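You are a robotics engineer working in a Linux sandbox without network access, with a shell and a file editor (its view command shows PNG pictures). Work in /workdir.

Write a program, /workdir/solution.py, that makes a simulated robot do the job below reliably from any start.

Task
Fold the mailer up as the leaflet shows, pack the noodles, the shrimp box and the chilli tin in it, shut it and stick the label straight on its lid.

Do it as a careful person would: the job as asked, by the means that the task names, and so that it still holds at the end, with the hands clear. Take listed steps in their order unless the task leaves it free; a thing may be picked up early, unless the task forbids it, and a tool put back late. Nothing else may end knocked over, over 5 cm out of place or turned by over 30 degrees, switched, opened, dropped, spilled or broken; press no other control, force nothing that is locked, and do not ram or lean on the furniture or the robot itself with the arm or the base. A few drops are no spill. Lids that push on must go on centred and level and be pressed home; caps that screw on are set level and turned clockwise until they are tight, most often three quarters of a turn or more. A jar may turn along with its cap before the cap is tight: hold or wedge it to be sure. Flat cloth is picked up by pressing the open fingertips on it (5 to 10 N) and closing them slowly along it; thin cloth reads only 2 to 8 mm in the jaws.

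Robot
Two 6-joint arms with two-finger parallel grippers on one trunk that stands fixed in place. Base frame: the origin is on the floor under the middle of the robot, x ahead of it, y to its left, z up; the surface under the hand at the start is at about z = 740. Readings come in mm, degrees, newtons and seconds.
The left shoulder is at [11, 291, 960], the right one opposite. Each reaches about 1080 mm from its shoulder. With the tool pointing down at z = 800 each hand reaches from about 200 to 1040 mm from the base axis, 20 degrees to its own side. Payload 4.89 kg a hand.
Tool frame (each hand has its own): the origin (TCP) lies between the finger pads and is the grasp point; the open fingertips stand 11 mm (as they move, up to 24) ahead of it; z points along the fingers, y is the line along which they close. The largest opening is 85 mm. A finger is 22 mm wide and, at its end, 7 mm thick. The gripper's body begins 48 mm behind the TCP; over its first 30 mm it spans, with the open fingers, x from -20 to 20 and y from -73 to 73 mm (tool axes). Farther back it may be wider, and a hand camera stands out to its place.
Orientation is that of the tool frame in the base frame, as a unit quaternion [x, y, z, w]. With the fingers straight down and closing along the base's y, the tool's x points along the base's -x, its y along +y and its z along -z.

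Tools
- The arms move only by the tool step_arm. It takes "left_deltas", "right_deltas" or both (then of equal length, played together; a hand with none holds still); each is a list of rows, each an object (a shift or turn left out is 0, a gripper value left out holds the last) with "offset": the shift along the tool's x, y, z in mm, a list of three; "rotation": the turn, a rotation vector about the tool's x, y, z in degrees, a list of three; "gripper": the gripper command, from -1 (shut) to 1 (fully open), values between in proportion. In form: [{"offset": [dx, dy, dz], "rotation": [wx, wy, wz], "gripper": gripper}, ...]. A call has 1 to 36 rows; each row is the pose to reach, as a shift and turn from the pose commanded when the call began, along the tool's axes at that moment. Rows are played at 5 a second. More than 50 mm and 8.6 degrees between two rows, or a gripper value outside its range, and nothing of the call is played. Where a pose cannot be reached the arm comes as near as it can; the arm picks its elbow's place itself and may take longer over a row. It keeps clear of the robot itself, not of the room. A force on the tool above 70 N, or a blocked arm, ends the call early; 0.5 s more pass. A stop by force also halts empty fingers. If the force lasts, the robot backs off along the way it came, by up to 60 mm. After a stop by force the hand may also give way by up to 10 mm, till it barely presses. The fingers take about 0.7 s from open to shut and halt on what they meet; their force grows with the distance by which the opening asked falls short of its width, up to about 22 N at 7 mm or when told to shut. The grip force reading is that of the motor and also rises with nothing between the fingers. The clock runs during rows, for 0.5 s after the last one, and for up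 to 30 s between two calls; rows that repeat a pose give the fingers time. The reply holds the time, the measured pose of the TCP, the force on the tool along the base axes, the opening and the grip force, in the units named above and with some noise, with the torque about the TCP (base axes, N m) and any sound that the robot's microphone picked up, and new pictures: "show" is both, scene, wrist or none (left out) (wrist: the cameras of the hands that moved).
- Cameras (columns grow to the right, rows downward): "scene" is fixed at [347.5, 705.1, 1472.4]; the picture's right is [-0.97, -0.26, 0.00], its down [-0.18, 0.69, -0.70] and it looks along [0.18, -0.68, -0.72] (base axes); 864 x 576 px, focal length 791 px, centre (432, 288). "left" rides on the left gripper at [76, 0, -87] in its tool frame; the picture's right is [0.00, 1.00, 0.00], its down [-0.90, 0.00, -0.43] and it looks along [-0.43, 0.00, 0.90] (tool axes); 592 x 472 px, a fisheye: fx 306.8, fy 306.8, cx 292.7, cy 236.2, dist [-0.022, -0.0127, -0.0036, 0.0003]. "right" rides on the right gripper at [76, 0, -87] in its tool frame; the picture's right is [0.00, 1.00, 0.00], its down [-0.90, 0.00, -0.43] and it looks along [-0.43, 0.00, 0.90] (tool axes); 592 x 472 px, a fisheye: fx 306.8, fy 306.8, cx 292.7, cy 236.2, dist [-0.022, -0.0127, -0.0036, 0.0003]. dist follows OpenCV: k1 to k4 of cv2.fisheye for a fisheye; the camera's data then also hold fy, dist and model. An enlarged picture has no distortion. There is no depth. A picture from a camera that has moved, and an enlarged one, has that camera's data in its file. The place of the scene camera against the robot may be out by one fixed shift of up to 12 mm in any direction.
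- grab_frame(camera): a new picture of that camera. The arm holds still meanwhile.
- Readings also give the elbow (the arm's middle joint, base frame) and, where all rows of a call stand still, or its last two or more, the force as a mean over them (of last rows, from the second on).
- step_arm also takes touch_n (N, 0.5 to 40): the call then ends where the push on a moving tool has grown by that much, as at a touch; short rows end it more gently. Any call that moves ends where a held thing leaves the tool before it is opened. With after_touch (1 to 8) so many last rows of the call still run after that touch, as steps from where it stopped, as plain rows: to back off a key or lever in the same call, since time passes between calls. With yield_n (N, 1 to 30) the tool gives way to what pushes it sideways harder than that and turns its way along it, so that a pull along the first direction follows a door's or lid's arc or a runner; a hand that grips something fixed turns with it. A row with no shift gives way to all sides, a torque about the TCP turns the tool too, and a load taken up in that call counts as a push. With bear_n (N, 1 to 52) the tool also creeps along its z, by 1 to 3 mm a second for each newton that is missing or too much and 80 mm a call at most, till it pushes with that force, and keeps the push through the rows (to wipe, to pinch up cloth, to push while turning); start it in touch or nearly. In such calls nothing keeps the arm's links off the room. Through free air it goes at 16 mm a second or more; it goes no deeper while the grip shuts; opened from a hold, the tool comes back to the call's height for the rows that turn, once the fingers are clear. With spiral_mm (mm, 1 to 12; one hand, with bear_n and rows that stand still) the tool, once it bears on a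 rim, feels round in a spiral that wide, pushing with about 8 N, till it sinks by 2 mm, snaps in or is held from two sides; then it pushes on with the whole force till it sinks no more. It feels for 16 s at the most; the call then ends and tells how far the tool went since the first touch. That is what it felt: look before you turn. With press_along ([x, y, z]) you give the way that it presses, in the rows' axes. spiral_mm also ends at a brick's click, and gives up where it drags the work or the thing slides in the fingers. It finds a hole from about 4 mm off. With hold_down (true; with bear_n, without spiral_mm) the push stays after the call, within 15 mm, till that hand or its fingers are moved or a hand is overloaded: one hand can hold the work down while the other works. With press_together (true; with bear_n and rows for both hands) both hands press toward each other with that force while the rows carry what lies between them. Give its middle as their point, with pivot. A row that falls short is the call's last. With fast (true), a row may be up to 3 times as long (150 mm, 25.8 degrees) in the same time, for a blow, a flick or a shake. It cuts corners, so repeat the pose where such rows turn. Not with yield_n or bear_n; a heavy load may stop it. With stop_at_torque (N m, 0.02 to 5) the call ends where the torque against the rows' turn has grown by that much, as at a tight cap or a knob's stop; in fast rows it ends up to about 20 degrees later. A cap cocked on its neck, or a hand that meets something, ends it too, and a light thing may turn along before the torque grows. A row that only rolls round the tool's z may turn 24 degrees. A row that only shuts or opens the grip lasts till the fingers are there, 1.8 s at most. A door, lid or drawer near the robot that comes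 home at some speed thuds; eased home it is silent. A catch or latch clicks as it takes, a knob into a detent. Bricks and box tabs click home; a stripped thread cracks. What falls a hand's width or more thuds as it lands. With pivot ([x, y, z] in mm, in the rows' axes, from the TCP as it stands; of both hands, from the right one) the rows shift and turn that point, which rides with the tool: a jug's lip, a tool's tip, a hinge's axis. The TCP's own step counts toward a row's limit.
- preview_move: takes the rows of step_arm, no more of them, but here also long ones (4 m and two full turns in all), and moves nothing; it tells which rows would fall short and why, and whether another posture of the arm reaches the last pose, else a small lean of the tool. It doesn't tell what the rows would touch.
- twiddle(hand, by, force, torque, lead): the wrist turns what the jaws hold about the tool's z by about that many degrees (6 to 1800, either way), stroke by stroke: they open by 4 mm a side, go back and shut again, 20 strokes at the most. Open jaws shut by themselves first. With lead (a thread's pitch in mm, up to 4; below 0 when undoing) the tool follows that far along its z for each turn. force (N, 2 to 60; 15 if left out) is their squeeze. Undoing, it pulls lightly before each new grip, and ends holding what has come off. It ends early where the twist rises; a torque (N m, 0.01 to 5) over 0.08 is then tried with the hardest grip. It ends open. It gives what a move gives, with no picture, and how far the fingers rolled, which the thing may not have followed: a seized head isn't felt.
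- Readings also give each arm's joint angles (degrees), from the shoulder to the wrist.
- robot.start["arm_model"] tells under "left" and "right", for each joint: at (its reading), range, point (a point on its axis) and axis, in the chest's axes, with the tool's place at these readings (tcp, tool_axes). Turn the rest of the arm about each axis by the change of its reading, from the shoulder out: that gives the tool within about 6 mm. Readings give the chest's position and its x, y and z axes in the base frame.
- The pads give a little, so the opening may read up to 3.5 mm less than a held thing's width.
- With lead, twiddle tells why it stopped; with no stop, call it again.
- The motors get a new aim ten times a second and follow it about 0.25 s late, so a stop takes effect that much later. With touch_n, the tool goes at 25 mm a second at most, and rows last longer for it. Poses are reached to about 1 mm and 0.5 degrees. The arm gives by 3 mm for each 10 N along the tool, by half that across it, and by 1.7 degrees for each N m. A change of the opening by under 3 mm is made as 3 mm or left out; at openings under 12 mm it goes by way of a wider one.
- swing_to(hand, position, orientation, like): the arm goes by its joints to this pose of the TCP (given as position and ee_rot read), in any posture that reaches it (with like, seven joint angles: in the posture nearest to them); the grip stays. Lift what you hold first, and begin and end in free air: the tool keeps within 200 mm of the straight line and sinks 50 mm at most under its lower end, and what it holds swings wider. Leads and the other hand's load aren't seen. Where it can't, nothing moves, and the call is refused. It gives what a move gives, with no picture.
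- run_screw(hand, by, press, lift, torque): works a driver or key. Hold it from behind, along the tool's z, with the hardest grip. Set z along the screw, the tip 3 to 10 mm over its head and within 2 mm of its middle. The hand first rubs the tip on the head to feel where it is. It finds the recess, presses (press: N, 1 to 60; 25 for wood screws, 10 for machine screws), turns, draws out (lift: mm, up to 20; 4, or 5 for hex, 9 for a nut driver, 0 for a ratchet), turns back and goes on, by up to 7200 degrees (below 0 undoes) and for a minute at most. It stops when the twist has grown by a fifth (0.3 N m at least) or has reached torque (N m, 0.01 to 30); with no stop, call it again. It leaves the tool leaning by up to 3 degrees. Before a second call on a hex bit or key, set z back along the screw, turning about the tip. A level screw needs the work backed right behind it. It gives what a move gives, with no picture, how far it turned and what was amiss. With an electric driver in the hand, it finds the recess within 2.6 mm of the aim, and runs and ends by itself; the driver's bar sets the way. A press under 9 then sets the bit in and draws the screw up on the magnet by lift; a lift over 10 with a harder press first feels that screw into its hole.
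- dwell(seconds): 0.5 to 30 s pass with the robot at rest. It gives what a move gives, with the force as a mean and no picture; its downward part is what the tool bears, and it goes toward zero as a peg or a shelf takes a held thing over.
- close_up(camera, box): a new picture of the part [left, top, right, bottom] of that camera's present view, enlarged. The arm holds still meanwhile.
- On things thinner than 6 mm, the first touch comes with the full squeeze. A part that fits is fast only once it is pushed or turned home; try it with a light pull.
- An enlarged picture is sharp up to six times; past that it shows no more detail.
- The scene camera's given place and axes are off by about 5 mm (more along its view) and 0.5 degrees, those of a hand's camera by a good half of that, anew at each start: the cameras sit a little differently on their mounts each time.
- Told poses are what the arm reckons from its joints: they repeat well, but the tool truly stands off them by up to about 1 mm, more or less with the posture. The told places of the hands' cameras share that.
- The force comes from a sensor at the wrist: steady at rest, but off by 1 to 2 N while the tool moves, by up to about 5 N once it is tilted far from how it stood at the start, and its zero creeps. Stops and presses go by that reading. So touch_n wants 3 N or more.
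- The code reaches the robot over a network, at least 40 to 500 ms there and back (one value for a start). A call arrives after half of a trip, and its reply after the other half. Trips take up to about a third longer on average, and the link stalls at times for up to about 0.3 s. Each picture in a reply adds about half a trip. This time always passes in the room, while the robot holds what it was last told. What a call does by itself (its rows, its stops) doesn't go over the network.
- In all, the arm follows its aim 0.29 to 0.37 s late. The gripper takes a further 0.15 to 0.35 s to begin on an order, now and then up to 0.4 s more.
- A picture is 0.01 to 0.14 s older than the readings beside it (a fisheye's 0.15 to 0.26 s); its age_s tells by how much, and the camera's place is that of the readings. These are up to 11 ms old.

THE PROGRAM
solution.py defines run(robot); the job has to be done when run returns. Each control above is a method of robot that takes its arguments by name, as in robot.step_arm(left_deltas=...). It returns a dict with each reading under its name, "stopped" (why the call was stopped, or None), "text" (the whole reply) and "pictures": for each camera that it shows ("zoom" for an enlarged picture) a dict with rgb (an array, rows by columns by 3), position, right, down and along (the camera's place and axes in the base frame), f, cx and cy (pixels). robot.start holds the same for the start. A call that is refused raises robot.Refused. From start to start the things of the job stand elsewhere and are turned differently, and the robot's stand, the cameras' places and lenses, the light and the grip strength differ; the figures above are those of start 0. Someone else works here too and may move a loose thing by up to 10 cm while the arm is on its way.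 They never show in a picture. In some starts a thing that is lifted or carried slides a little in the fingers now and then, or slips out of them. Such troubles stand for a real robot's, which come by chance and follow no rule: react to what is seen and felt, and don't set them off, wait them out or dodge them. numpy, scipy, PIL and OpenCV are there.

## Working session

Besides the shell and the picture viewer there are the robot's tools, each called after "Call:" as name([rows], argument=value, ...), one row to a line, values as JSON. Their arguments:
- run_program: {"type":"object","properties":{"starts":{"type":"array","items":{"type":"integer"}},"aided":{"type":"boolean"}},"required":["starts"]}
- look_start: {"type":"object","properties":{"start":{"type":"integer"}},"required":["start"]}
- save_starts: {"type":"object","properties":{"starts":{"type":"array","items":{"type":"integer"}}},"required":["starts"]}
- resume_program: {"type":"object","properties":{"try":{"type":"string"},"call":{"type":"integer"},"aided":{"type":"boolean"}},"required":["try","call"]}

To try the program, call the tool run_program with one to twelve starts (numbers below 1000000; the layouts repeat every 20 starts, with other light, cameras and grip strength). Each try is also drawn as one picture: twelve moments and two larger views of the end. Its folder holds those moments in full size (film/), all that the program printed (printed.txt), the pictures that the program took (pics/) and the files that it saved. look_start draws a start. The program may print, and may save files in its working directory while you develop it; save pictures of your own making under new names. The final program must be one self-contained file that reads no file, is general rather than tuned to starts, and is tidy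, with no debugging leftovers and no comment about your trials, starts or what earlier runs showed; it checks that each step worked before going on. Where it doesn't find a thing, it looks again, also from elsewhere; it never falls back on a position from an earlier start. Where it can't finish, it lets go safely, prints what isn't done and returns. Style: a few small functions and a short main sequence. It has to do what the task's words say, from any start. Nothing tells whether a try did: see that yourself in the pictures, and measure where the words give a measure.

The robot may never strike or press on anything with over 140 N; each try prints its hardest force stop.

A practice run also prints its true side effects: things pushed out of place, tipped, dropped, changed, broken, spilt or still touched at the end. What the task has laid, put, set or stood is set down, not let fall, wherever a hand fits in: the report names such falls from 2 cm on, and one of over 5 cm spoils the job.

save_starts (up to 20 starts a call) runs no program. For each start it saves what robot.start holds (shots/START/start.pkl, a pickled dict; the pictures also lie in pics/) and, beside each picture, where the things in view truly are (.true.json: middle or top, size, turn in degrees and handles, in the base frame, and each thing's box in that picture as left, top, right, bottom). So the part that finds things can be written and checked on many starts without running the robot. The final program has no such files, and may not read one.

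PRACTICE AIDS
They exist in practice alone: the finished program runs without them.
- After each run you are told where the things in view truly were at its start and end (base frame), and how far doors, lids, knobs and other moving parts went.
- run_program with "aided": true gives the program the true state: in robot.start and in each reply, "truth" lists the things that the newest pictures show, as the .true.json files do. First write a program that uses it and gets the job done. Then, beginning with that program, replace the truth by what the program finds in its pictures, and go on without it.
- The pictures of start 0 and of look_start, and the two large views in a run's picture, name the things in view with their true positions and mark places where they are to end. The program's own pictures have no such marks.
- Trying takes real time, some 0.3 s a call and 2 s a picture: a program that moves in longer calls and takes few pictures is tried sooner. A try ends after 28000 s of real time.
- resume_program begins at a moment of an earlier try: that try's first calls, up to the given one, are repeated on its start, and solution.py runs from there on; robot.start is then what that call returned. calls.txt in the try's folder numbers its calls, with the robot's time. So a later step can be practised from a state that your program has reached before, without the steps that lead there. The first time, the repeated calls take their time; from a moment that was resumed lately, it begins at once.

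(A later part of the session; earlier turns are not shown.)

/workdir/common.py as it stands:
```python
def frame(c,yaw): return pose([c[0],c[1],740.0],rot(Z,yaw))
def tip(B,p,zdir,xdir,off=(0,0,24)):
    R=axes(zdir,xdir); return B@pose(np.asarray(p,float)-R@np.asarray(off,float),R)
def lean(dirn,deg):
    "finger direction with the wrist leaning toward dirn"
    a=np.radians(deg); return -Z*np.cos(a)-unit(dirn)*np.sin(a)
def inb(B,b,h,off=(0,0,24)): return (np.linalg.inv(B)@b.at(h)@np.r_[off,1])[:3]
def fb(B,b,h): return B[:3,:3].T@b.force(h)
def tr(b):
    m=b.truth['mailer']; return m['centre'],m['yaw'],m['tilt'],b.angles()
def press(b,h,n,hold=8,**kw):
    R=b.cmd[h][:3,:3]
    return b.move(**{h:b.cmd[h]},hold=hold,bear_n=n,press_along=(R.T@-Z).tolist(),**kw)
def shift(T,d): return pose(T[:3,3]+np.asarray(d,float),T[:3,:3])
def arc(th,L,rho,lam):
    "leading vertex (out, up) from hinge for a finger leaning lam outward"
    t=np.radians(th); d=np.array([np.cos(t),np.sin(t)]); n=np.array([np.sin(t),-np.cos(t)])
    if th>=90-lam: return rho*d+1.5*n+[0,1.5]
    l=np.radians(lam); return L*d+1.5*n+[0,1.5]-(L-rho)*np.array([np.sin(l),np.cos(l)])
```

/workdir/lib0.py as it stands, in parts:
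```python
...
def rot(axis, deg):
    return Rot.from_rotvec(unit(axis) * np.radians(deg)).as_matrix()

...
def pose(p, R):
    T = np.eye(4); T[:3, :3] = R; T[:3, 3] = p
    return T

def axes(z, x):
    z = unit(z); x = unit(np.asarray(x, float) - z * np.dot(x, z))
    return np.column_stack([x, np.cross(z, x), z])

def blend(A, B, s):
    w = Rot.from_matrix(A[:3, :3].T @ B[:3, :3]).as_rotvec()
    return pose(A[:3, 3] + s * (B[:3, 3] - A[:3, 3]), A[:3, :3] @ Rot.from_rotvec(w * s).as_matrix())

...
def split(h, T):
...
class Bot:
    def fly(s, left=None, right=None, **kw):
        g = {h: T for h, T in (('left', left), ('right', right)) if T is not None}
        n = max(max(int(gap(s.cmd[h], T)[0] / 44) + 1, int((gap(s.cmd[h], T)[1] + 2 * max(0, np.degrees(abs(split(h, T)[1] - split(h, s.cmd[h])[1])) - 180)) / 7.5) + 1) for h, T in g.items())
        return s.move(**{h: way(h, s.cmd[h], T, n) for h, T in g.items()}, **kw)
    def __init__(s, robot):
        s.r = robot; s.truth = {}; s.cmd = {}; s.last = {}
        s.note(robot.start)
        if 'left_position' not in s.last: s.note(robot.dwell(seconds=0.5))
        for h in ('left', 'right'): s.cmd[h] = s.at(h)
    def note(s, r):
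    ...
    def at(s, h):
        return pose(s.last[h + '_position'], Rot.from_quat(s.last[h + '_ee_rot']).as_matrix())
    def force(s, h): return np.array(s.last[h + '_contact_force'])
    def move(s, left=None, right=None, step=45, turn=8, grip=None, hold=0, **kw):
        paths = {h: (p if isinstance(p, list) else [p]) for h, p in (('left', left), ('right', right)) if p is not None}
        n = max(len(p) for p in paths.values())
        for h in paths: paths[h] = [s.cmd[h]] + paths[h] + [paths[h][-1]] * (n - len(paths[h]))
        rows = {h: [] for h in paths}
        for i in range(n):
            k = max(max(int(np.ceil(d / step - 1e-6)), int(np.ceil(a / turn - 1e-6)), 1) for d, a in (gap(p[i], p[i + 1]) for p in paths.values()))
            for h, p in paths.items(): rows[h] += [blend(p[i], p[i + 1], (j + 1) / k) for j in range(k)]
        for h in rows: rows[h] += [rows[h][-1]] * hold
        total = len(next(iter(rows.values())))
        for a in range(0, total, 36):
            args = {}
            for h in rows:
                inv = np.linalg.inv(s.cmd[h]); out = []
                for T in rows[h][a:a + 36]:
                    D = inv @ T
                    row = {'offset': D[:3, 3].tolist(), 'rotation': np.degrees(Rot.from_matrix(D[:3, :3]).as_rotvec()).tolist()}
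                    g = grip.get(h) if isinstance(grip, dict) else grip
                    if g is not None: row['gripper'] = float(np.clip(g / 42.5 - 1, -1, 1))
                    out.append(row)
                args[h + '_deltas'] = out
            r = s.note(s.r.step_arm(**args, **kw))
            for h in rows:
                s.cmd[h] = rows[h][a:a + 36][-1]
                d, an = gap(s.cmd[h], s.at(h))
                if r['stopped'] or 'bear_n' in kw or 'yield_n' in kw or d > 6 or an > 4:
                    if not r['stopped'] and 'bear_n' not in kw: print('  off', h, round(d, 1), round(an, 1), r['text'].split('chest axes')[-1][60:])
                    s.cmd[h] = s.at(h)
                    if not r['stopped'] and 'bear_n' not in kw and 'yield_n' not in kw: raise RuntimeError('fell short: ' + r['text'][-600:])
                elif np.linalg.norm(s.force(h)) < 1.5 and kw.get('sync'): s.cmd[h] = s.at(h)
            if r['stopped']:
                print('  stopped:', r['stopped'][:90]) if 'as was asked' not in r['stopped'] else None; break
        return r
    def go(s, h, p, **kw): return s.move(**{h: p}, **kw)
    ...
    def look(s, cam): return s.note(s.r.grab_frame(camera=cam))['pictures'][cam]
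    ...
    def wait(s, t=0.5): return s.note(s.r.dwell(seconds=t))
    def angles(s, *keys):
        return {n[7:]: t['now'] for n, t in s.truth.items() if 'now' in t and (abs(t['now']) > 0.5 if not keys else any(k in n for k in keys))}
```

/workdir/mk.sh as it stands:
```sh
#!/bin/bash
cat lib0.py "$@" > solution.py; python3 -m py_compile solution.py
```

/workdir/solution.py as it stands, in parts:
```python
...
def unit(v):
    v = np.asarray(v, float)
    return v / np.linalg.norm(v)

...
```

Call:
resume_program(try="010_start0", call=8, aided=true)

```text
start 0: the program ran to its end; ended at 116 s after 37 calls; force stops 0; side effects: kit box is still touched; picture: runs/012_start0/film.png
truly, at the start (base frame, mm): mailer middle [443.0, -2.0, 741.0], turned -93.0 degrees; noodles middle [568.0, -365.0, 758.0], turned -83.0 degrees; mailer inside top [447.0, -2.0, 743.0], turned -93.0 degrees; shrimp box middle [480.0, -368.0, 758.0], turned -88.0 degrees; chilli tin middle [393.0, -381.0, 758.0], turned -85.0 degrees; label middle [519.0, 289.0, 815.0], turned -57.0 degrees; mailer left lid wing middle [644.0, 101.0, 741.0], turned to 0.0 degrees (shut 90.0, open 0.0); mailer lid middle [637.0, -14.0, 741.0], turned to -0.0 degrees (shut 90.0, open 0.0); mailer tuck flap middle [730.0, -19.0, 741.0], turned to -0.0 degrees (shut 90.0, open 0.0); mailer left back ear middle [547.0, 115.0, 741.0], turned to 0.0 degrees (shut 90.0, open 0.0); mailer back wall middle [541.0, -8.0, 741.0], turned to -0.0 degrees (shut 90.0, open 0.0); mailer right lid wing middle [630.0, -128.0, 741.0], turned to 0.0 degrees (shut 90.0, open 0.0); goods board middle [480.0, -373.0, 745.0], turned -85.0 degrees; mailer right back ear middle [532.0, -130.0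, 741.0], turned to 0.0 degrees (shut 90.0, open 0.0); mailer left outer wall middle [451.0, 133.0, 741.0], turned to 0.0 degrees (shut 90.0, open 0.0); mailer left wall top middle [453.0, 172.0, 741.0], turned to 0.0 degrees (shut 90.0, open 0.0)
truly, at the end (base frame, mm): mailer middle [404.0, -3.0, 741.0], turned -93.0 degrees; noodles middle [568.0, -365.0, 758.0], turned -83.0 degrees; mailer inside top [408.0, -3.0, 743.0], turned -93.0 degrees; label middle [519.0, 289.0, 815.0], turned -57.0 degrees; mailer front wall middle [318.0, 1.0, 768.0], turned to 46.3 degrees (shut 90.0, open 0.0); mailer back wall middle [502.0, -7.0, 741.0], turned to 0.0 degrees (shut 90.0, open 0.0); mailer right front ear middle [313.0, -121.0, 767.0], turned to 0.0 degrees (shut 90.0, open 0.0); mailer left outer wall middle [410.0, 132.0, 741.0], turned to 0.0 degrees (shut 90.0, open 0.0); mailer left back ear middle [506.0, 115.0, 742.0], turned to 0.0 degrees (shut 90.0, open 0.0); mailer right outer wall middle [398.0, -138.0, 741.0], turned to 0.0 degrees (shut 90.0, open 0.0); mailer left front ear middle [324.0, 124.0, 767.0], turned to 0.0 degrees (shut 90.0, open 0.0); mailer right back ear middle [495.0, -130.0, 742.0], turned to 0.0 degrees (shut 90.0, open 0.0); mailer left wall top middle [412.0, 172.0, 742.0], turned to -0.0 degrees (shut 90.0, open 0.0); mailer lid middle [599.0, -12.0, 741.0], turned to -0.0 degrees (shut 90.0, open 0.0); mailer right wall top middle [396.0, -178.0, 741.0], turned to 0.0 degrees (shut 90.0, open 0.0); mailer left inner wall middle [414.0, 211.0, 742.0], turned to -0.0 degrees (shut 90.0, open 0.0)
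truly, parts that move: mailer left lid wing turns from 90 (shut) to 0 (open) degrees: 0 at the start, 0 to 0 on the way, 0 at the end; mailer lid turns from 90 (shut) to 0 (open) degrees: -0 at the start, -0 to -0 on the way, -0 at the end; mailer tuck flap turns from 90 (shut) to 0 (open) degrees: -0 at the start, -0 to -0 on the way, -0 at the end; mailer left back ear turns from 90 (shut) to 0 (open) degrees: 0 at the start, 0 to 0 on the way, 0 at the end; mailer back wall turns from 90 (shut) to 0 (open) degrees: -0 at the start, -0 to -0 on the way, 0 at the end; mailer right lid wing turns from 90 (shut) to 0 (open) degrees: 0 at the start, 0 to 0 on the way, 0 at the end; mailer right back ear turns from 90 (shut) to 0 (open) degrees: 0 at the start, 0 to 0 on the way, 0 at the end; mailer left outer wall turns from 90 (shut) to 0 (open) degrees: 0 at the start, 0 to 0 on the way, 0 at the end
[-1.1 -0.6 -0.4]
2 [-2.4 -0.3 -0.4] torque 35.0 
5 [-2.  -0.4 -1.5] torque 122.0 
10 [-2.2  0.1 -2.6] torque 215.0 
15 [-2.6 -0.1 -3.1] torque 268.0 
20 [-4.2  0.9 -2.4] torque 268.0 
30 [-4.8 -1.2 -1.4] torque 265.0 
30 [-4.4 -1.1 -1.4] torque 251.0 {'front wall': 28.8}
20 [-2.8 -0.2  0.8] torque 15.0 
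10 [0.7 0.2 0.6] torque -52.0 
0 [0.5 0.1 0.6] torque -44.0 {'front wall': 13.0}
20 [-2.4 -0.8 -1.2] torque 141.0 
30 [-3.6  0.1 -1.7] torque 239.0 
45 [-3.9  0.5 -0.7] torque 239.0 
60 [-2.3  0.7 -1. ] torque 185.0 {'front wall': 59.7}
45 [ 0.2  0.4 -0.6] torque 22.0 
30 [0.8 0.3 0.3] torque -47.0 
10 [0.9 0.2 0.3] torque -33.0 {'front wall': 29.4}
60 [-1.1  0.7 -1.5] torque 127.0 
75 [-2.7  1.  -0.8] torque 157.0 
90 [-2.8  1.2 -0.9] torque 158.0 {'front wall': 89.6}
75 [-0.9 -0.5  0.1] torque 46.0 
60 [0.6 0.2 0.2] torque -44.0 
45 [1.3 0.5 0.6] torque -97.0 
20 [0.7 0.4 0.6] torque -58.0 {'front wall': 46.3}
20 [1.  0.2 0.3] torque -45.0 {'front wall': 46.3}
```

```bash
cd /workdir; tail -2 runs/012_start0/calls.txt; cat > exp.py <<'EOF'
def run(robot):
    b=Bot(robot); B=frame((404,-3),-3.3)
    lo=(0,0,11); zl=lean(X,25)
    b.move(left=[tip(B,(12,8,20),zl,X,lo),tip(B,(50,8,20),zl,X,lo)])
    b.move(left=tip(B,(50,8,0),zl,X,lo),touch_n=4,step=3); press(b,'left',20,hold_down=True)
    lam=18; zr=lean(-X,lam); off=(11,0,24)
    def P(th):
        o,w=arc(th,73,55,lam)
        k=np.clip((th-150)/12,0,1)
        return tip(B,(-61.3-o,-20,w),zr,X,(11-22*k,0,24))
    cur=20; f0=fb(B,b,'right')
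    def to(th,pic=False):
        nonlocal cur
        n=int(abs(th-cur)/7)+1
        b.move(right=[P(cur+(th-cur)*(i+1)/n) for i in range(n)],hold=4); cur=th
        f=fb(B,b,'right')-f0; o,w=arc(th,73,55,lam)
        if pic: b.look('left')
        print(th,f,'torque',round(-(f[0]*w+f[2]*o),0),b.angles() if pic else '')
    to(90); b.wait(30); to(90); to(30,1)
    for i in range(3): to(90); to(40)
    to(30,1)
    for th in (110,130,145):
        to(th,1); to(45,1)
EOF
./mk.sh common.py exp.py
```

```text
44 115.4 s step_arm
45 115.7 s grab_frame
```

Call:
resume_program(try="012_start0", call=44, aided=true)

```text
start 0: the program crashed; ended at 117 s after 1 calls; force stops 0; side effects: none; picture: runs/013_start0/film.png
truly, at the start (base frame, mm): mailer middle [443.0, -2.0, 741.0], turned -93.0 degrees; noodles middle [568.0, -365.0, 758.0], turned -83.0 degrees; mailer inside top [447.0, -2.0, 743.0], turned -93.0 degrees; shrimp box middle [480.0, -368.0, 758.0], turned -88.0 degrees; chilli tin middle [393.0, -381.0, 758.0], turned -85.0 degrees; label middle [519.0, 289.0, 815.0], turned -57.0 degrees; mailer left lid wing middle [644.0, 101.0, 741.0], turned to 0.0 degrees (shut 90.0, open 0.0); mailer lid middle [637.0, -14.0, 741.0], turned to -0.0 degrees (shut 90.0, open 0.0); mailer tuck flap middle [730.0, -19.0, 741.0], turned to -0.0 degrees (shut 90.0, open 0.0); mailer left back ear middle [547.0, 115.0, 741.0], turned to 0.0 degrees (shut 90.0, open 0.0); mailer back wall middle [541.0, -8.0, 741.0], turned to -0.0 degrees (shut 90.0, open 0.0); mailer right lid wing middle [630.0, -128.0, 741.0], turned to 0.0 degrees (shut 90.0, open 0.0); goods board middle [480.0, -373.0, 745.0], turned -85.0 degrees; mailer right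 back ear middle [532.0, -130.0, 741.0], turned to 0.0 degrees (shut 90.0, open 0.0); mailer left outer wall middle [451.0, 133.0, 741.0], turned to 0.0 degrees (shut 90.0, open 0.0); mailer left wall top middle [453.0, 172.0, 741.0], turned to 0.0 degrees (shut 90.0, open 0.0)
truly, at the end (base frame, mm): mailer middle [404.0, -3.0, 741.0], turned -93.0 degrees; mailer inside top [408.0, -3.0, 743.0], turned -93.0 degrees; label middle [519.0, 289.0, 815.0], turned -57.0 degrees; mailer back wall middle [502.0, -7.0, 741.0], turned to 0.0 degrees (shut 90.0, open 0.0); mailer front wall middle [318.0, 1.0, 768.0], turned to 46.3 degrees (shut 90.0, open 0.0); mailer right front ear middle [313.0, -121.0, 767.0], turned to 0.0 degrees (shut 90.0, open 0.0); mailer left back ear middle [506.0, 115.0, 742.0], turned to 0.0 degrees (shut 90.0, open 0.0); mailer right back ear middle [495.0, -130.0, 742.0], turned to 0.0 degrees (shut 90.0, open 0.0); mailer left outer wall middle [410.0, 132.0, 742.0], turned to 0.0 degrees (shut 90.0, open 0.0); mailer lid middle [599.0, -12.0, 741.0], turned to -0.0 degrees (shut 90.0, open 0.0); mailer left front ear middle [324.0, 124.0, 767.0], turned to 0.0 degrees (shut 90.0, open 0.0); mailer right outer wall middle [398.0, -138.0, 742.0], turned to 0.0 degrees (shut 90.0, open 0.0); mailer left wall top middle [412.0, 172.0, 742.0], turned to -0.0 degrees (shut 90.0, open 0.0); mailer left lid wing middle [604.0, 102.0, 742.0], turned to 0.0 degrees (shut 90.0, open 0.0); mailer right lid wing middle [593.0, -126.0, 742.0], turned to 0.0 degrees (shut 90.0, open 0.0); mailer right wall top middle [396.0, -178.0, 742.0], turned to 0.0 degrees (shut 90.0, open 0.0)
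truly, parts that move: mailer left lid wing turns from 90 (shut) to 0 (open) degrees: 0 at the start, 0 to 0 on the way, 0 at the end; mailer lid turns from 90 (shut) to 0 (open) degrees: -0 at the start, -0 to -0 on the way, -0 at the end; mailer tuck flap turns from 90 (shut) to 0 (open) degrees: -0 at the start, -0 to -0 on the way, -0 at the end; mailer left back ear turns from 90 (shut) to 0 (open) degrees: 0 at the start, 0 to 0 on the way, 0 at the end; mailer back wall turns from 90 (shut) to 0 (open) degrees: -0 at the start, -0 to -0 on the way, 0 at the end; mailer right lid wing turns from 90 (shut) to 0 (open) degrees: 0 at the start, 0 to 0 on the way, 0 at the end; mailer right back ear turns from 90 (shut) to 0 (open) degrees: 0 at the start, 0 to 0 on the way, 0 at the end; mailer left outer wall turns from 90 (shut) to 0 (open) degrees: 0 at the start, 0 to 0 on the way, 0 at the end
  off left 8.0 0.4 
Traceback (most recent call last):
  File "solution.py", line 129, in run
    b.move(left=[tip(B,(12,8,20),zl,X,lo),tip(B,(50,8,20),zl,X,lo)])
    ~~~~~~^^^^^^^^^^^^^^^^^^^^^^^^^^^^^^^^^^^^^^^^^^^^^^^^^^^^^^^^^^
  File "solution.py", line 92, in move
    if not r['stopped'] and 'bear_n' not in kw and 'yield_n' not in kw: raise RuntimeError('fell short: ' + r['text'][-600:])
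                                                                        ^^^^^^^^^^^^^^^^^^^^^^^^^^^^^^^^^^^^^^^^^^^^^^^^^^^^^
RuntimeError: fell short: : 85.2
left_grasp_force: 0.0
left_joint angles: [28.4, 38.9, 0.0, 94.7, 110.3, 79.5, -157.2]
left_elbow: [292.1, 286.9, 1291.2]
right_position: [261.0, -14.5, 767.7]
right_ee_rot: [0.987, -0.028, 0.157, 0.004]
right_contact_force: [-0.2, -0.1, -0.4]
right_torque: [0.01, -0.06, 0.0]
right_grip_width: 0.0
right_grasp_force: 11.5
right_joint angles: [54.7, 24.0, 0.0, 135.8, 169.7, 105.3, -123.4]
right_elbow: [154.0, -275.1, 1348.0]
left joints allow a turn about the tool's z of: [10.0, -330.0]
chest position: [0.1, 0.1, 960.0]
chest axes: [[1.0, 0.0, -0.0002], [0.0, 1.0, 0.0], [0.0002, 0.0, 1.0]]
```

```bash
cd /workdir; python3 - <<'EOF'
s=open('/workdir/lib0.py').read()
a=s.index("            for h in rows:\n                s.cmd[h] = rows"); e=s.index("            if r['stopped']:")
s=s[:a]+"""            for h in rows:
                s.cmd[h] = rows[h][a:a + 36][-1]
                if r['stopped'] or 'bear_n' in kw or 'yield_n' in kw or 'out of reach' in r['text']: s.loose.add(h)
                if h in s.loose: s.sync(h)
            if 'out of reach' in r['text']: raise RuntimeError([l for l in r['text'].split('\\n') if 'out of reach' in l or 'angles' in l or 'position' in l])
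"""+s[e:]
s=s.replace("for h in ('left', 'right'): s.cmd[h] = s.at(h)","""s.loose = set()
        for h in ('left', 'right'): s.loose.add(h); s.sync(h)
    def sync(s, h):
        T = s.at(h); f = s.force(h)
        if np.linalg.norm(f) < 3: s.loose.discard(h)
        else: T[:3, 3] -= 0.15 * f + 0.15 * T[:3, 2] * (T[:3, 2] @ f)
        s.cmd[h] = T""")
open('/workdir/lib0.py','w').write(s)
EOF
./mk.sh common.py exp.py
```

```text
(no output)
```

Call:
resume_program(try="012_start0", call=44, aided=true)

```text
start 0: the program ran to its end; ended at 213 s after 28 calls; force stops 0; side effects: kit box is still touched; picture: runs/014_start0/film.png
truly, at the start (base frame, mm): mailer middle [443.0, -2.0, 741.0], turned -93.0 degrees; noodles middle [568.0, -365.0, 758.0], turned -83.0 degrees; mailer inside top [447.0, -2.0, 743.0], turned -93.0 degrees; shrimp box middle [480.0, -368.0, 758.0], turned -88.0 degrees; chilli tin middle [393.0, -381.0, 758.0], turned -85.0 degrees; label middle [519.0, 289.0, 815.0], turned -57.0 degrees; mailer left lid wing middle [644.0, 101.0, 741.0], turned to 0.0 degrees (shut 90.0, open 0.0); mailer lid middle [637.0, -14.0, 741.0], turned to -0.0 degrees (shut 90.0, open 0.0); mailer tuck flap middle [730.0, -19.0, 741.0], turned to -0.0 degrees (shut 90.0, open 0.0); mailer left back ear middle [547.0, 115.0, 741.0], turned to 0.0 degrees (shut 90.0, open 0.0); mailer back wall middle [541.0, -8.0, 741.0], turned to -0.0 degrees (shut 90.0, open 0.0); mailer right lid wing middle [630.0, -128.0, 741.0], turned to 0.0 degrees (shut 90.0, open 0.0); goods board middle [480.0, -373.0, 745.0], turned -85.0 degrees; mailer right back ear middle [532.0, -130.0, 741.0], turned to 0.0 degrees (shut 90.0, open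 0.0); mailer left outer wall middle [451.0, 133.0, 741.0], turned to 0.0 degrees (shut 90.0, open 0.0); mailer left wall top middle [453.0, 172.0, 741.0], turned to 0.0 degrees (shut 90.0, open 0.0)
truly, at the end (base frame, mm): mailer middle [405.0, -4.0, 742.0], turned -92.0 degrees; mailer inside top [409.0, -4.0, 743.0], turned -92.0 degrees; label middle [519.0, 289.0, 815.0], turned -57.0 degrees; mailer back wall middle [504.0, -7.0, 742.0], turned to 0.0 degrees (shut 90.0, open 0.0); mailer front wall middle [336.0, -1.0, 777.0], turned to 77.7 degrees (shut 90.0, open 0.0); mailer right front ear middle [331.0, -123.0, 776.0], turned to -1.1 degrees (shut 90.0, open 0.0); mailer left back ear middle [507.0, 115.0, 742.0], turned to 0.0 degrees (shut 90.0, open 0.0); mailer right back ear middle [497.0, -130.0, 742.0], turned to 0.0 degrees (shut 90.0, open 0.0); mailer left outer wall middle [411.0, 131.0, 742.0], turned to 0.0 degrees (shut 90.0, open 0.0); mailer lid middle [600.0, -11.0, 742.0], turned to -0.0 degrees (shut 90.0, open 0.0); mailer right outer wall middle [400.0, -138.0, 742.0], turned to 0.0 degrees (shut 90.0, open 0.0); mailer left front ear middle [341.0, 122.0, 776.0], turned to -1.1 degrees (shut 90.0, open 0.0); mailer left lid wing middle [604.0, 104.0, 742.0], turned to 0.0 degrees (shut 90.0, open 0.0); mailer left wall top middle [412.0, 171.0, 742.0], turned to -0.0 degrees (shut 90.0, open 0.0); mailer right lid wing middle [596.0, -125.0, 742.0], turned to 0.0 degrees (shut 90.0, open 0.0); mailer right wall top middle [399.0, -178.0, 742.0], turned to -0.0 degrees (shut 90.0, open 0.0)
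truly, parts that move: mailer left lid wing turns from 90 (shut) to 0 (open) degrees: 0 at the start, 0 to 0 on the way, 0 at the end; mailer lid turns from 90 (shut) to 0 (open) degrees: -0 at the start, -0 to -0 on the way, -0 at the end; mailer tuck flap turns from 90 (shut) to 0 (open) degrees: -0 at the start, -0 to -0 on the way, -0 at the end; mailer left back ear turns from 90 (shut) to 0 (open) degrees: 0 at the start, 0 to 0 on the way, 0 at the end; mailer back wall turns from 90 (shut) to 0 (open) degrees: -0 at the start, -0 to 1.5 on the way, 0 at the end; mailer right lid wing turns from 90 (shut) to 0 (open) degrees: 0 at the start, 0 to 0 on the way, 0 at the end; mailer right back ear turns from 90 (shut) to 0 (open) degrees: 0 at the start, 0 to 0 on the way, 0 at the end; mailer left outer wall turns from 90 (shut) to 0 (open) degrees: 0 at the start, 0 to 0.2 on the way, 0 at the end
90 [-3.1 -0.9  0.8] torque 171.0 
90 [-2.6 -1.1  0.8] torque 148.0 
30 [-0.1 -0.   0.5] torque -27.0 {'front wall': 49.2}
90 [-2.6  0.3  0.9] torque 147.0 
40 [0.1 0.3 0.4] torque -23.0 
90 [-3.2  0.6  0.6] torque 182.0 
40 [ 0.1 -0.1  0.3] torque -19.0 
90 [-3.1  0.7  1. ] torque 176.0 
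40 [ 0.1 -0.1  0.6] torque -34.0 
30 [-0.5 -0.2  0.5] torque -20.0 {'front wall': 49.2}
110 [-3.7  1.2  1.5] torque 223.0 {'front wall': 107.0, 'back wall': 1.2}
45 [-0.2 -0.   0.7] torque -26.0 {'front wall': 57.1}
130 [-1.8  0.2  3. ] torque 184.0 {'front wall': 128.2}
45 [-0.1  0.1  1. ] torque -43.0 {'front wall': 68.5}
145 [-5.9 -0.6  6.6] torque 493.0 {'front wall': 140.9, 'right front ear': -12.0, 'left front ear': -12.0}
45 [ 0.1 -0.1  0.5] torque -27.0 {'front wall': 77.7, 'right front ear': -1.1, 'left front ear': -1.1}
```

```bash
cd /workdir
cat > model.py <<'EOF'
# name: (parent, hinge point, outward direction, outline in the flat blank)
def mirror(pts): return list(pts) + [(u, -v) for u, v in reversed(pts)]
PANELS = {
    'base': (None, (0, 0), (1, 0), mirror([(-61.3, 98.2), (61.3, 98.2)])),
    'front wall': ('base', (-61.3, 0), (-1, 0), mirror([(-61.3, 95), (-134.5, 95), (-134.5, 11), (-127, 8), (-124, 3)])),
    'back wall': ('base', (61.3, 0), (1, 0), mirror([(61.3, 95), (134.5, 95)])),
    'lid': ('back wall', (134.5, 0), (1, 0), mirror([(134.5, 87), (254.5, 87)])),
    'tuck flap': ('lid', (254.5, 0), (1, 0), mirror([(254.5, 83), (300, 83), (312, 79), (319, 70), (321.5, 60)])),
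}
EAR = [(65, 95), (64.5, 150), (67.5, 153), (117, 153), (130, 128), (132.5, 95)]
for side, s in (('left', 1), ('right', -1)):
    for name, parent, v, outline in (
            ('front ear', 'front wall', 95, [(-a, b) for a, b in EAR]),
            ('back ear', 'back wall', 95, EAR),
            ('lid wing', 'lid', 87, [(139, 87), (140.5, 100), (147, 115), (158, 127), (173, 140), (190, 152), (226, 152), (249, 87)]),
            ('outer wall', 'base', 98.2, [(-63, 98.2), (-63, 171.3), (63, 171.3), (63, 98.2)]),
            ('wall top', side + ' outer wall', 171.3, [(-59.5, 171.3), (-59.5, 178.3), (59.5, 178.3), (59.5, 171.3)]),
            ('inner wall', side + ' wall top', 178.3, [(-59, 178.3), (-55.5, 250), (55.5, 250), (59, 178.3)])):
        PANELS[side + ' ' + name] = (parent, (0, s * v), (0, s), [(a, s * b) for a, b in outline])

def placed(name, angles):
    "Carries a point of the flat blank (z = 0 in mid card) to the box frame."
    parent, at, out, _ = PANELS[name]
    if parent is None: return pose([0, 0, 1.5], np.eye(3))
    R = rot(np.cross([*out, 0], Z), angles.get(name, 0)); p = np.array([*at, 0.0])
    return placed(parent, angles) @ pose(p - R @ p, R)

def apply(T, pts): return np.asarray(pts, float) @ T[:3, :3].T + T[:3, 3]

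FINGER = np.array([(x * a, y * c, z) for x, y, zs in ((11, 6.5, np.arange(24, -14, -1.0)), (7, 12.5, np.arange(15, -16, -1.0)))
                   for z in zs for a in (-1, 0, 1) for c in (-1, 0, 1)])

def against(name, angles, spot, R, clear=0.0):
    "Pose in the box frame of a shut hand, turned as R, whose tip lies behind a panel at a spot."
    P = placed(name, angles); Rp = P[:3, :3].T @ R
    pts = (FINGER - [0, 0, 24]) @ Rp.T + [*spot, 0]
    outline = np.float32(PANELS[name][3])
    over = [p[2] for p in pts if cv2.pointPolygonTest(outline, (p[0], p[1]), False) >= 0]
    return pose(apply(P, [*spot, -1.5 - clear - max(over)]) - 24 * R[:, 2], R)

def leaning(toward, deg, camera):
    return axes(lean(toward, deg), camera)

def true_box(b, cams=('scene',)):
    b.truth = {}
    for c in cams: b.look(c)
    m = b.truth['mailer']; yaw = m['yaw'] + 90; c = np.array(m['centre'][:2])
    A = [(0, 0)]; W = [c]
    for n, t in b.truth.items():
        if n[7:] in PANELS and 'pivot' in t and (PANELS[n[7:]][0] == 'base' or n.endswith('top') and abs(b.truth.get(n.replace('wall top', 'outer wall'), {'now': 9})['now']) < 2):
            A.append(PANELS[n[7:]][1]); W.append(t['pivot'][:2])
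    A = np.array(A, float); W = np.array(W)
    if len(A) > 2:
        a = (A - A.mean(0)) @ [1, 1j]; w = (W - W.mean(0)) @ [1, 1j]
        yaw = np.degrees(np.angle((w * a.conj()).sum())); c = W.mean(0) - rot(Z, yaw)[:2, :2] @ A.mean(0)
    print('box', c, round(yaw, 1), 'tilt', m['tilt'], b.angles())
    return frame(c, yaw)

def hold(b, h, B, spot, R, opening, force=20):
    off = (0, 0, np.interp(opening, [0, 20, 40, 60, 85], [24, 24, 23, 19, 11]))
    at = lambda w: B @ pose(np.array([*spot, w]) - R @ off, R)
    b.fly(**{h: at(110)}, grip=opening)
    b.go(h, at(20)); b.go(h, at(0), touch_n=4, step=3)
    press(b, h, force, hold_down=True)

def rise(b, h, d=100): b.go(h, shift(b.cmd[h], (0, 0, d)))
EOF
cat > exp.py <<'EOF'
def run(robot):
    b=Bot(robot); B=frame((443,-2),-3.3)
    hold(b,'left',B,(35,20),leaning(X,0,Y),85,10)
    R=b.cmd['left'][:3,:3]
    b.move(left=shift(b.cmd['left'],(-42,0,0)),step=8,bear_n=10,press_along=(R.T@-Z).tolist()); print(inb(B,b,'left',(0,0,11)),fb(B,b,'left'))
    rise(b,'left',60)
    B=true_box(b,('left','scene'))
    hold(b,'left',B,(48,20),leaning(X,20,X),85,20)
    R=leaning(-X,18,X); name='front wall'
    P=lambda th,c=0:B@against(name,{name:th},(-118,-30),R,c)
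    b.fly(right=shift(P(0),(-8,0,130)),grip=0); b.move(right=[shift(P(0),(-8,0,30)),shift(P(0),(-8,0,-3))],step=20)
    b.move(right=[P(t) for t in range(0,131,5)])
    for th in (135,140,145,150,155):
        b.move(right=P(th),hold=3); b.look('left'); print(th,fb(B,b,'right'),b.angles())
    b.move(right=[P(t) for t in range(150,59,-10)]); rise(b,'right')
    true_box(b,('left','scene'))
EOF
./mk.sh common.py model.py exp.py
```

```text
(no output)
```

Call:
run_program(starts=[0], aided=true)

```text
start 0: the program ran to its end; ended at 49 s after 29 calls; force stops 2, the hardest at 108 N; side effects: none; picture: runs/015_start0/film.png
truly, at the start (base frame, mm): mailer middle [443.0, -2.0, 741.0], turned -93.0 degrees; noodles middle [568.0, -365.0, 758.0], turned -83.0 degrees; mailer inside top [447.0, -2.0, 743.0], turned -93.0 degrees; shrimp box middle [480.0, -368.0, 758.0], turned -88.0 degrees; chilli tin middle [393.0, -381.0, 758.0], turned -85.0 degrees; label middle [519.0, 289.0, 815.0], turned -57.0 degrees; mailer left lid wing middle [644.0, 101.0, 741.0], turned to 0.0 degrees (shut 90.0, open 0.0); mailer lid middle [637.0, -14.0, 741.0], turned to -0.0 degrees (shut 90.0, open 0.0); mailer tuck flap middle [730.0, -19.0, 741.0], turned to -0.0 degrees (shut 90.0, open 0.0); mailer left back ear middle [547.0, 115.0, 741.0], turned to 0.0 degrees (shut 90.0, open 0.0); mailer back wall middle [541.0, -8.0, 741.0], turned to -0.0 degrees (shut 90.0, open 0.0); mailer right lid wing middle [630.0, -128.0, 741.0], turned to 0.0 degrees (shut 90.0, open 0.0); goods board middle [480.0, -373.0, 745.0], turned -85.0 degrees; mailer right back ear middle [532.0, -130.0, 741.0], turned to 0.0 degrees (shut 90.0, open 0.0); mailer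 left outer wall middle [451.0, 133.0, 741.0], turned to 0.0 degrees (shut 90.0, open 0.0); mailer left wall top middle [453.0, 172.0, 741.0], turned to 0.0 degrees (shut 90.0, open 0.0)
truly, at the end (base frame, mm): mailer middle [411.0, 2.0, 742.0], turned -90.0 degrees; noodles middle [568.0, -365.0, 758.0], turned -83.0 degrees; mailer inside top [415.0, 2.0, 744.0], turned -90.0 degrees; shrimp box middle [480.0, -368.0, 758.0], turned -88.0 degrees; chilli tin middle [393.0, -381.0, 758.0], turned -85.0 degrees; label middle [519.0, 289.0, 815.0], turned -57.0 degrees; mailer back wall middle [509.0, 2.0, 742.0], turned to 0.7 degrees (shut 90.0, open 0.0); mailer left back ear middle [507.0, 125.0, 742.0], turned to 0.6 degrees (shut 90.0, open 0.0); mailer left outer wall middle [411.0, 137.0, 742.0], turned to 0.1 degrees (shut 90.0, open 0.0); mailer right back ear middle [508.0, -121.0, 742.0], turned to 0.5 degrees (shut 90.0, open 0.0); mailer lid middle [605.0, 2.0, 742.0], turned to 0.2 degrees (shut 90.0, open 0.0); mailer front wall middle [313.0, 1.0, 742.0], turned to -2.0 degrees (shut 90.0, open 0.0); mailer right outer wall middle [411.0, -133.0, 742.0], turned to 0.0 degrees (shut 90.0, open 0.0); mailer left wall top middle [410.0, 177.0, 742.0], turned to -0.2 degrees (shut 90.0, open 0.0); mailer left lid wing middle [605.0, 117.0, 742.0], turned to 0.4 degrees (shut 90.0, open 0.0); mailer left front ear middle [314.0, 124.0, 743.0], turned to 0.9 degrees (shut 90.0, open 0.0)
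truly, parts that move: mailer left lid wing turns from 90 (shut) to 0 (open) degrees: 0 at the start, 0 to 0.4 on the way, 0.4 at the end; mailer lid turns from 90 (shut) to 0 (open) degrees: -0 at the start, -0 to 0.3 on the way, 0.2 at the end; mailer tuck flap turns from 90 (shut) to 0 (open) degrees: -0 at the start, -0 to -0 on the way, -0 at the end; mailer left back ear turns from 90 (shut) to 0 (open) degrees: 0 at the start, 0 to 0.6 on the way, 0.6 at the end; mailer back wall turns from 90 (shut) to 0 (open) degrees: -0 at the start, -0 to 0.7 on the way, 0.7 at the end; mailer right lid wing turns from 90 (shut) to 0 (open) degrees: 0 at the start, 0 to 0 on the way, 0 at the end; mailer right back ear turns from 90 (shut) to 0 (open) degrees: 0 at the start, 0 to 0.5 on the way, 0.5 at the end; mailer left outer wall turns from 90 (shut) to 0 (open) degrees: 0 at the start, 0 to 0.1 on the way, 0.1 at the end
[-4.9 17.2  2.1] [3.8 0.4 8. ]
box [411.7  -3.7] -2.7 tilt 0 {}
  stopped: stopped in row 6 (right hand): the force on the tool passed its limit at 70 N (the reading
  stopped: stopped in row 3 (right hand): the force on the tool passed its limit at 108 N (the readin
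135 [-0.5 -0.3 -0.2] {'back wall': 0.7, 'left back ear': 0.6, 'front wall': -2.0, 'left front ear': 0.9, 'right front ear': 1.1}
140 [-0.8 -0.3 -0.4] {'back wall': 0.7, 'left back ear': 0.6, 'front wall': -2.0, 'left front ear': 0.9, 'right front ear': 1.1}
145 [-0.2 -0.3 -0.1] {'back wall': 0.7, 'left back ear': 0.6, 'front wall': -2.0, 'left front ear': 0.9, 'right front ear': 1.1}
150 [-0.5 -0.3  0.1] {'back wall': 0.7, 'left back ear': 0.6, 'front wall': -2.0, 'left front ear': 0.9, 'right front ear': 1.1}
155 [-0.7 -0.   0.3] {'back wall': 0.7, 'left back ear': 0.6, 'front wall': -2.0, 'left front ear': 0.9, 'right front ear': 1.1}
box [410.7   1.8] 0.1 tilt 1 {'back wall': 0.7, 'left back ear': 0.6, 'front wall': -2.0, 'left front ear': 0.9}
```

```bash
cd /workdir; python3 - <<'EOF'
s=open('/workdir/model.py').read()
a=s.index("FINGER ="); e=s.index("def leaning")
s=s[:a]+'''def against(name, angles, spot, R, edge=None, clear=0.0):
    """Pose in the box frame of a shut hand, turned as R, whose tip lies behind a panel at a spot.
    Where the fingers point away from the panel, they reach round the given point of its edge."""
    P = placed(name, angles); n = P[:3, 2]; f = R[:, 2]
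    p = apply(P, [*spot, -1.5])
    if edge is not None and f @ n < 0:
        E = apply(P, [*edge, -1.5]); along = unit(np.cross(n, p - E))
        inward = unit(f - (f @ along) * along)
        p, n = E + np.linalg.norm(p - E) * inward, np.cross(inward, along)
    x, y, z = np.abs(n @ R)
    reach = max(11 * x + 6.5 * y, 7 * x + 12.5 * y - 7 * z)
    return pose(p - (reach + clear) * n - 24 * f, R)

'''+s[e:]
open('/workdir/model.py','w').write(s)
s=open('/workdir/exp.py').read()
s=s.replace("(-42,0,0)","(-52,0,0)").replace("(-118,-30),R,c)","(-118,-30),R,(-134.5,-30),c)").replace("b.move(right=[shift(P(0),(-8,0,30)),shift(P(0),(-8,0,-3))],step=20)","b.move(right=shift(P(0),(-8,0,30))); b.move(right=shift(P(0),(-8,0,-3)),step=4,touch_n=8)")
open('/workdir/exp.py','w').write(s)
EOF
./mk.sh common.py model.py exp.py; python3 -c "
exec(open('solution.py').read())
R=leaning(-X,18,X)
for t in (0,30,70,75,90,150): print(t,apply(against('front wall',{'front wall':t},(-118,-30),R,(-134.5,-30)),[11,0,24]))"
```

```text
0 [-129.4  -30.   -15.7]
30 [-120.3  -30.    21.1]
70 [-82.6 -30.   54.1]
75 [-77.6 -30.   56.4]
90 [-62.8 -30.   61.6]
150 [ -3.6 -30.   36.5]
```

Call:
run_program(starts=[0], aided=true)

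```text
start 0: the program ran to its end; ended at 56 s after 30 calls; force stops 0; side effects: kit box is still touched; picture: runs/016_start0/film.png
truly, at the start (base frame, mm): mailer middle [443.0, -2.0, 741.0], turned -93.0 degrees; noodles middle [568.0, -365.0, 758.0], turned -83.0 degrees; mailer inside top [447.0, -2.0, 743.0], turned -93.0 degrees; shrimp box middle [480.0, -368.0, 758.0], turned -88.0 degrees; chilli tin middle [393.0, -381.0, 758.0], turned -85.0 degrees; label middle [519.0, 289.0, 815.0], turned -57.0 degrees; mailer left lid wing middle [644.0, 101.0, 741.0], turned to 0.0 degrees (shut 90.0, open 0.0); mailer lid middle [637.0, -14.0, 741.0], turned to -0.0 degrees (shut 90.0, open 0.0); mailer tuck flap middle [730.0, -19.0, 741.0], turned to -0.0 degrees (shut 90.0, open 0.0); mailer left back ear middle [547.0, 115.0, 741.0], turned to 0.0 degrees (shut 90.0, open 0.0); mailer back wall middle [541.0, -8.0, 741.0], turned to -0.0 degrees (shut 90.0, open 0.0); mailer right lid wing middle [630.0, -128.0, 741.0], turned to 0.0 degrees (shut 90.0, open 0.0); goods board middle [480.0, -373.0, 745.0], turned -85.0 degrees; mailer right back ear middle [532.0, -130.0, 741.0], turned to 0.0 degrees (shut 90.0, open 0.0); mailer left outer wall middle [451.0, 133.0, 741.0], turned to 0.0 degrees (shut 90.0, open 0.0); mailer left wall top middle [453.0, 172.0, 741.0], turned to 0.0 degrees (shut 90.0, open 0.0)
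truly, at the end (base frame, mm): mailer middle [410.0, -4.0, 742.0], turned -92.0 degrees; noodles middle [568.0, -365.0, 758.0], turned -83.0 degrees; mailer inside top [414.0, -4.0, 743.0], turned -92.0 degrees; shrimp box middle [480.0, -368.0, 758.0], turned -88.0 degrees; chilli tin middle [393.0, -381.0, 758.0], turned -85.0 degrees; label middle [519.0, 289.0, 815.0], turned -57.0 degrees; mailer back wall middle [508.0, -8.0, 743.0], turned to 2.7 degrees (shut 90.0, open 0.0); mailer left back ear middle [511.0, 115.0, 743.0], turned to 0.0 degrees (shut 90.0, open 0.0); mailer front wall middle [347.0, -2.0, 778.0], turned to 86.7 degrees (shut 90.0, open 0.0); mailer left outer wall middle [415.0, 131.0, 742.0], turned to 0.6 degrees (shut 90.0, open 0.0); mailer lid middle [604.0, -11.0, 748.0], turned to 0.0 degrees (shut 90.0, open 0.0); mailer right back ear middle [503.0, -130.0, 743.0], turned to 0.0 degrees (shut 90.0, open 0.0); mailer left front ear middle [343.0, 120.0, 776.0], turned to -17.2 degrees (shut 90.0, open 0.0); mailer right outer wall middle [406.0, -139.0, 742.0], turned to 0.6 degrees (shut 90.0, open 0.0); mailer left wall top middle [416.0, 171.0, 742.0], turned to -0.0 degrees (shut 90.0, open 0.0); mailer right front ear middle [334.0, -123.0, 776.0], turned to -17.2 degrees (shut 90.0, open 0.0)
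truly, parts that move: mailer left lid wing turns from 90 (shut) to 0 (open) degrees: 0 at the start, 0 to 0 on the way, 0 at the end; mailer lid turns from 90 (shut) to 0 (open) degrees: -0 at the start, -0 to -0 on the way, 0 at the end; mailer tuck flap turns from 90 (shut) to 0 (open) degrees: -0 at the start, -0 to -0 on the way, -0 at the end; mailer left back ear turns from 90 (shut) to 0 (open) degrees: 0 at the start, 0 to 0 on the way, 0 at the end; mailer back wall turns from 90 (shut) to 0 (open) degrees: -0 at the start, -0 to 5.8 on the way, 2.7 at the end; mailer right lid wing turns from 90 (shut) to 0 (open) degrees: 0 at the start, 0 to 0 on the way, 0 at the end; mailer right back ear turns from 90 (shut) to 0 (open) degrees: 0 at the start, 0 to 0 on the way, 0 at the end; mailer left outer wall turns from 90 (shut) to 0 (open) degrees: 0 at the start, 0 to 1.4 on the way, 0.6 at the end
[-14.3  17.2   1.9] [ 4.   1.  10.6]
box [405.6  -3.4] -2.5 tilt 0 {}
135 [-3.3 -0.   0.5] {'back wall': 2.9, 'left outer wall': 0.7, 'front wall': 132.2, 'right outer wall': 0.7, 'left front ear': -1.4, 'right front ear': -1.4}
140 [-5.2  0.3  2.2] {'back wall': 2.8, 'left outer wall': 0.6, 'front wall': 137.0, 'right outer wall': 0.6, 'left front ear': -4.4, 'right front ear': -4.4}
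145 [-7.2 -0.5  2.9] {'back wall': 2.7, 'left outer wall': 0.6, 'front wall': 141.2, 'right outer wall': 0.6, 'left front ear': -13.2, 'right front ear': -13.2}
150 [-7.6 -0.7  5.5] {'back wall': 2.7, 'left outer wall': 0.6, 'front wall': 145.0, 'right outer wall': 0.6, 'left front ear': -22.7, 'right front ear': -22.7}
155 [-8.5 -1.2  7.9] {'back wall': 2.7, 'left outer wall': 0.6, 'front wall': 150.3, 'right outer wall': 0.6, 'left front ear': -40.1, 'right front ear': -40.1}
box [410.4  -4. ] -1.9 tilt 0 {'back wall': 2.7, 'front wall': 86.7, 'left outer wall': 0.6, 'left front ear': -17.2, 'right outer wall': 0.6, 'right front ear': -17.2}
```

```bash
cd /workdir; tail -3 runs/016_start0/calls.txt; cat >> model.py <<'EOF'

def reach_of(opening): return np.interp(opening, [0, 20, 40, 60, 85], [24, 24, 23, 19, 11])

def pinch_front(b, h, B, v, angle, tilt=0):
    "Takes the front wall from above."
    s = 1 if h == 'left' else -1
    P = placed('front wall', {'front wall': angle}); down = P[:3, 0]
    R = axes(rot(P[:3, 2], s * tilt) @ down, s * Y)
    G = B @ pose(apply(P, [-134.5 + 32, v, 0]) - 24 * R[:, 2], R)
    b.fly(**{h: shift(G, -70 * G[:3, 2])}, grip=36)
    b.go(h, G, step=25)
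    b.go(h, G, grip=0, hold=3)
    print('pinch', b.last[h + '_grip_width'], b.force(h))
    return G

def let_go(b, h, opening=30, d=70):
    b.go(h, b.cmd[h], grip=opening, hold=2)
    b.go(h, shift(b.cmd[h], -d * b.cmd[h][:3, 2]))

def turned(B, at, axis, deg):
    R = rot(axis, deg); p = np.array(at, float)
    return B @ pose(p - R @ p, R) @ np.linalg.inv(B)

def mix(R0, R1, s): return blend(pose([0, 0, 0], R0), pose([0, 0, 0], R1), np.clip(s, 0, 1))[:3, :3]
EOF
cat > exp.py <<'EOF'
def run(robot):
    b=Bot(robot); rise(b,'left',120)
    B=true_box(b,('left','scene')); fw=b.angles()['front wall']
    hold(b,'left',B,(100,30),leaning(X+Y,25,X+Y),0,20)
    G=pinch_front(b,'right',B,-40,fw)
    g=np.linalg.inv(B)@G; hinge=np.array([-61.3,0,1.5])
    def up(t):
        return B@shift(g,apply(turned(np.eye(4),(61.3,0,1.5),Y,t),hinge)-hinge)
    for t in (10,20,30,42):
        b.move(right=[up(t-5),up(t)],hold=3); print(t,fb(B,b,'right'),fb(B,b,'left'))
    b.look('scene'); print(b.angles(),b.truth['mailer'])
    b.move(right=[up(t) for t in range(40,-1,-5)],hold=2); print(fb(B,b,'right'))
EOF
sed -i 's/    b.move(right=\[up(t) for t in range(40,-1,-5)\],hold=2); print(fb(B,b,.right.))/    b.move(right=[up(t) for t in (38,34,30,26)]); b.move(left=shift(b.cmd["left"],(0,0,120))); b.move(right=[up(t) for t in range(25,-1,-5)],hold=2); print(fb(B,b,"right")); let_go(b,"right")/' exp.py
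cat >> exp.py <<'EOF'
    B=true_box(b,('left','scene')); a0=b.angles()['back wall']
    hold(b,'right',B,(0,-215),leaning(-Y,8,-Y),85,25)
    R0=leaning(Y,55,-Y); R1=leaning(X+Y,35,-Y)
    def P(t,R,spot,c=0): return B@against('tuck flap',{'back wall':t},spot,R,(spot[0],83),c)
    S=P(a0-3,R0,(285,65))
    b.fly(left=shift(S,B[:3,:3]@[0,45,120]),grip=0); b.move(left=[shift(S,B[:3,:3]@[0,45,10]),S],step=20)
    b.move(left=[P(t,R0,(285,65)) for t in np.arange(a0,100,5)],hold=3); print(fb(B,b,'left')); b.look('scene'); print(b.angles())
    path=[P(100+25*s,mix(R0,R1,s),(285,65-15*s)) for s in np.linspace(0,1,8)]
    path+=[P(125+7*s,R1,(285-168*s,50-60*s)) for s in np.linspace(0,1,8)]
    b.move(left=path,hold=3); print(fb(B,b,'left')); b.look('scene'); print(b.angles())
    for t in (140,146,152):
        b.move(left=P(t,R1,(117,-10)),hold=3,step=4); print(t,fb(B,b,'left')); b.look('scene'); print(b.angles())
    b.move(left=[P(t,mix(R1,leaning(X+Y*.5,55,-Y),(150-t)/40),(117,-10)) for t in range(150,79,-5)])
    b.move(left=shift(b.cmd['left'],B[:3,:3]@[60,40,80])); rise(b,'right',120)
    true_box(b,('left','right','scene'))
EOF
./mk.sh common.py model.py exp.py
```

```text
28 55.3 s step_arm
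29 55.6 s grab_frame
30 56.1 s grab_frame
```

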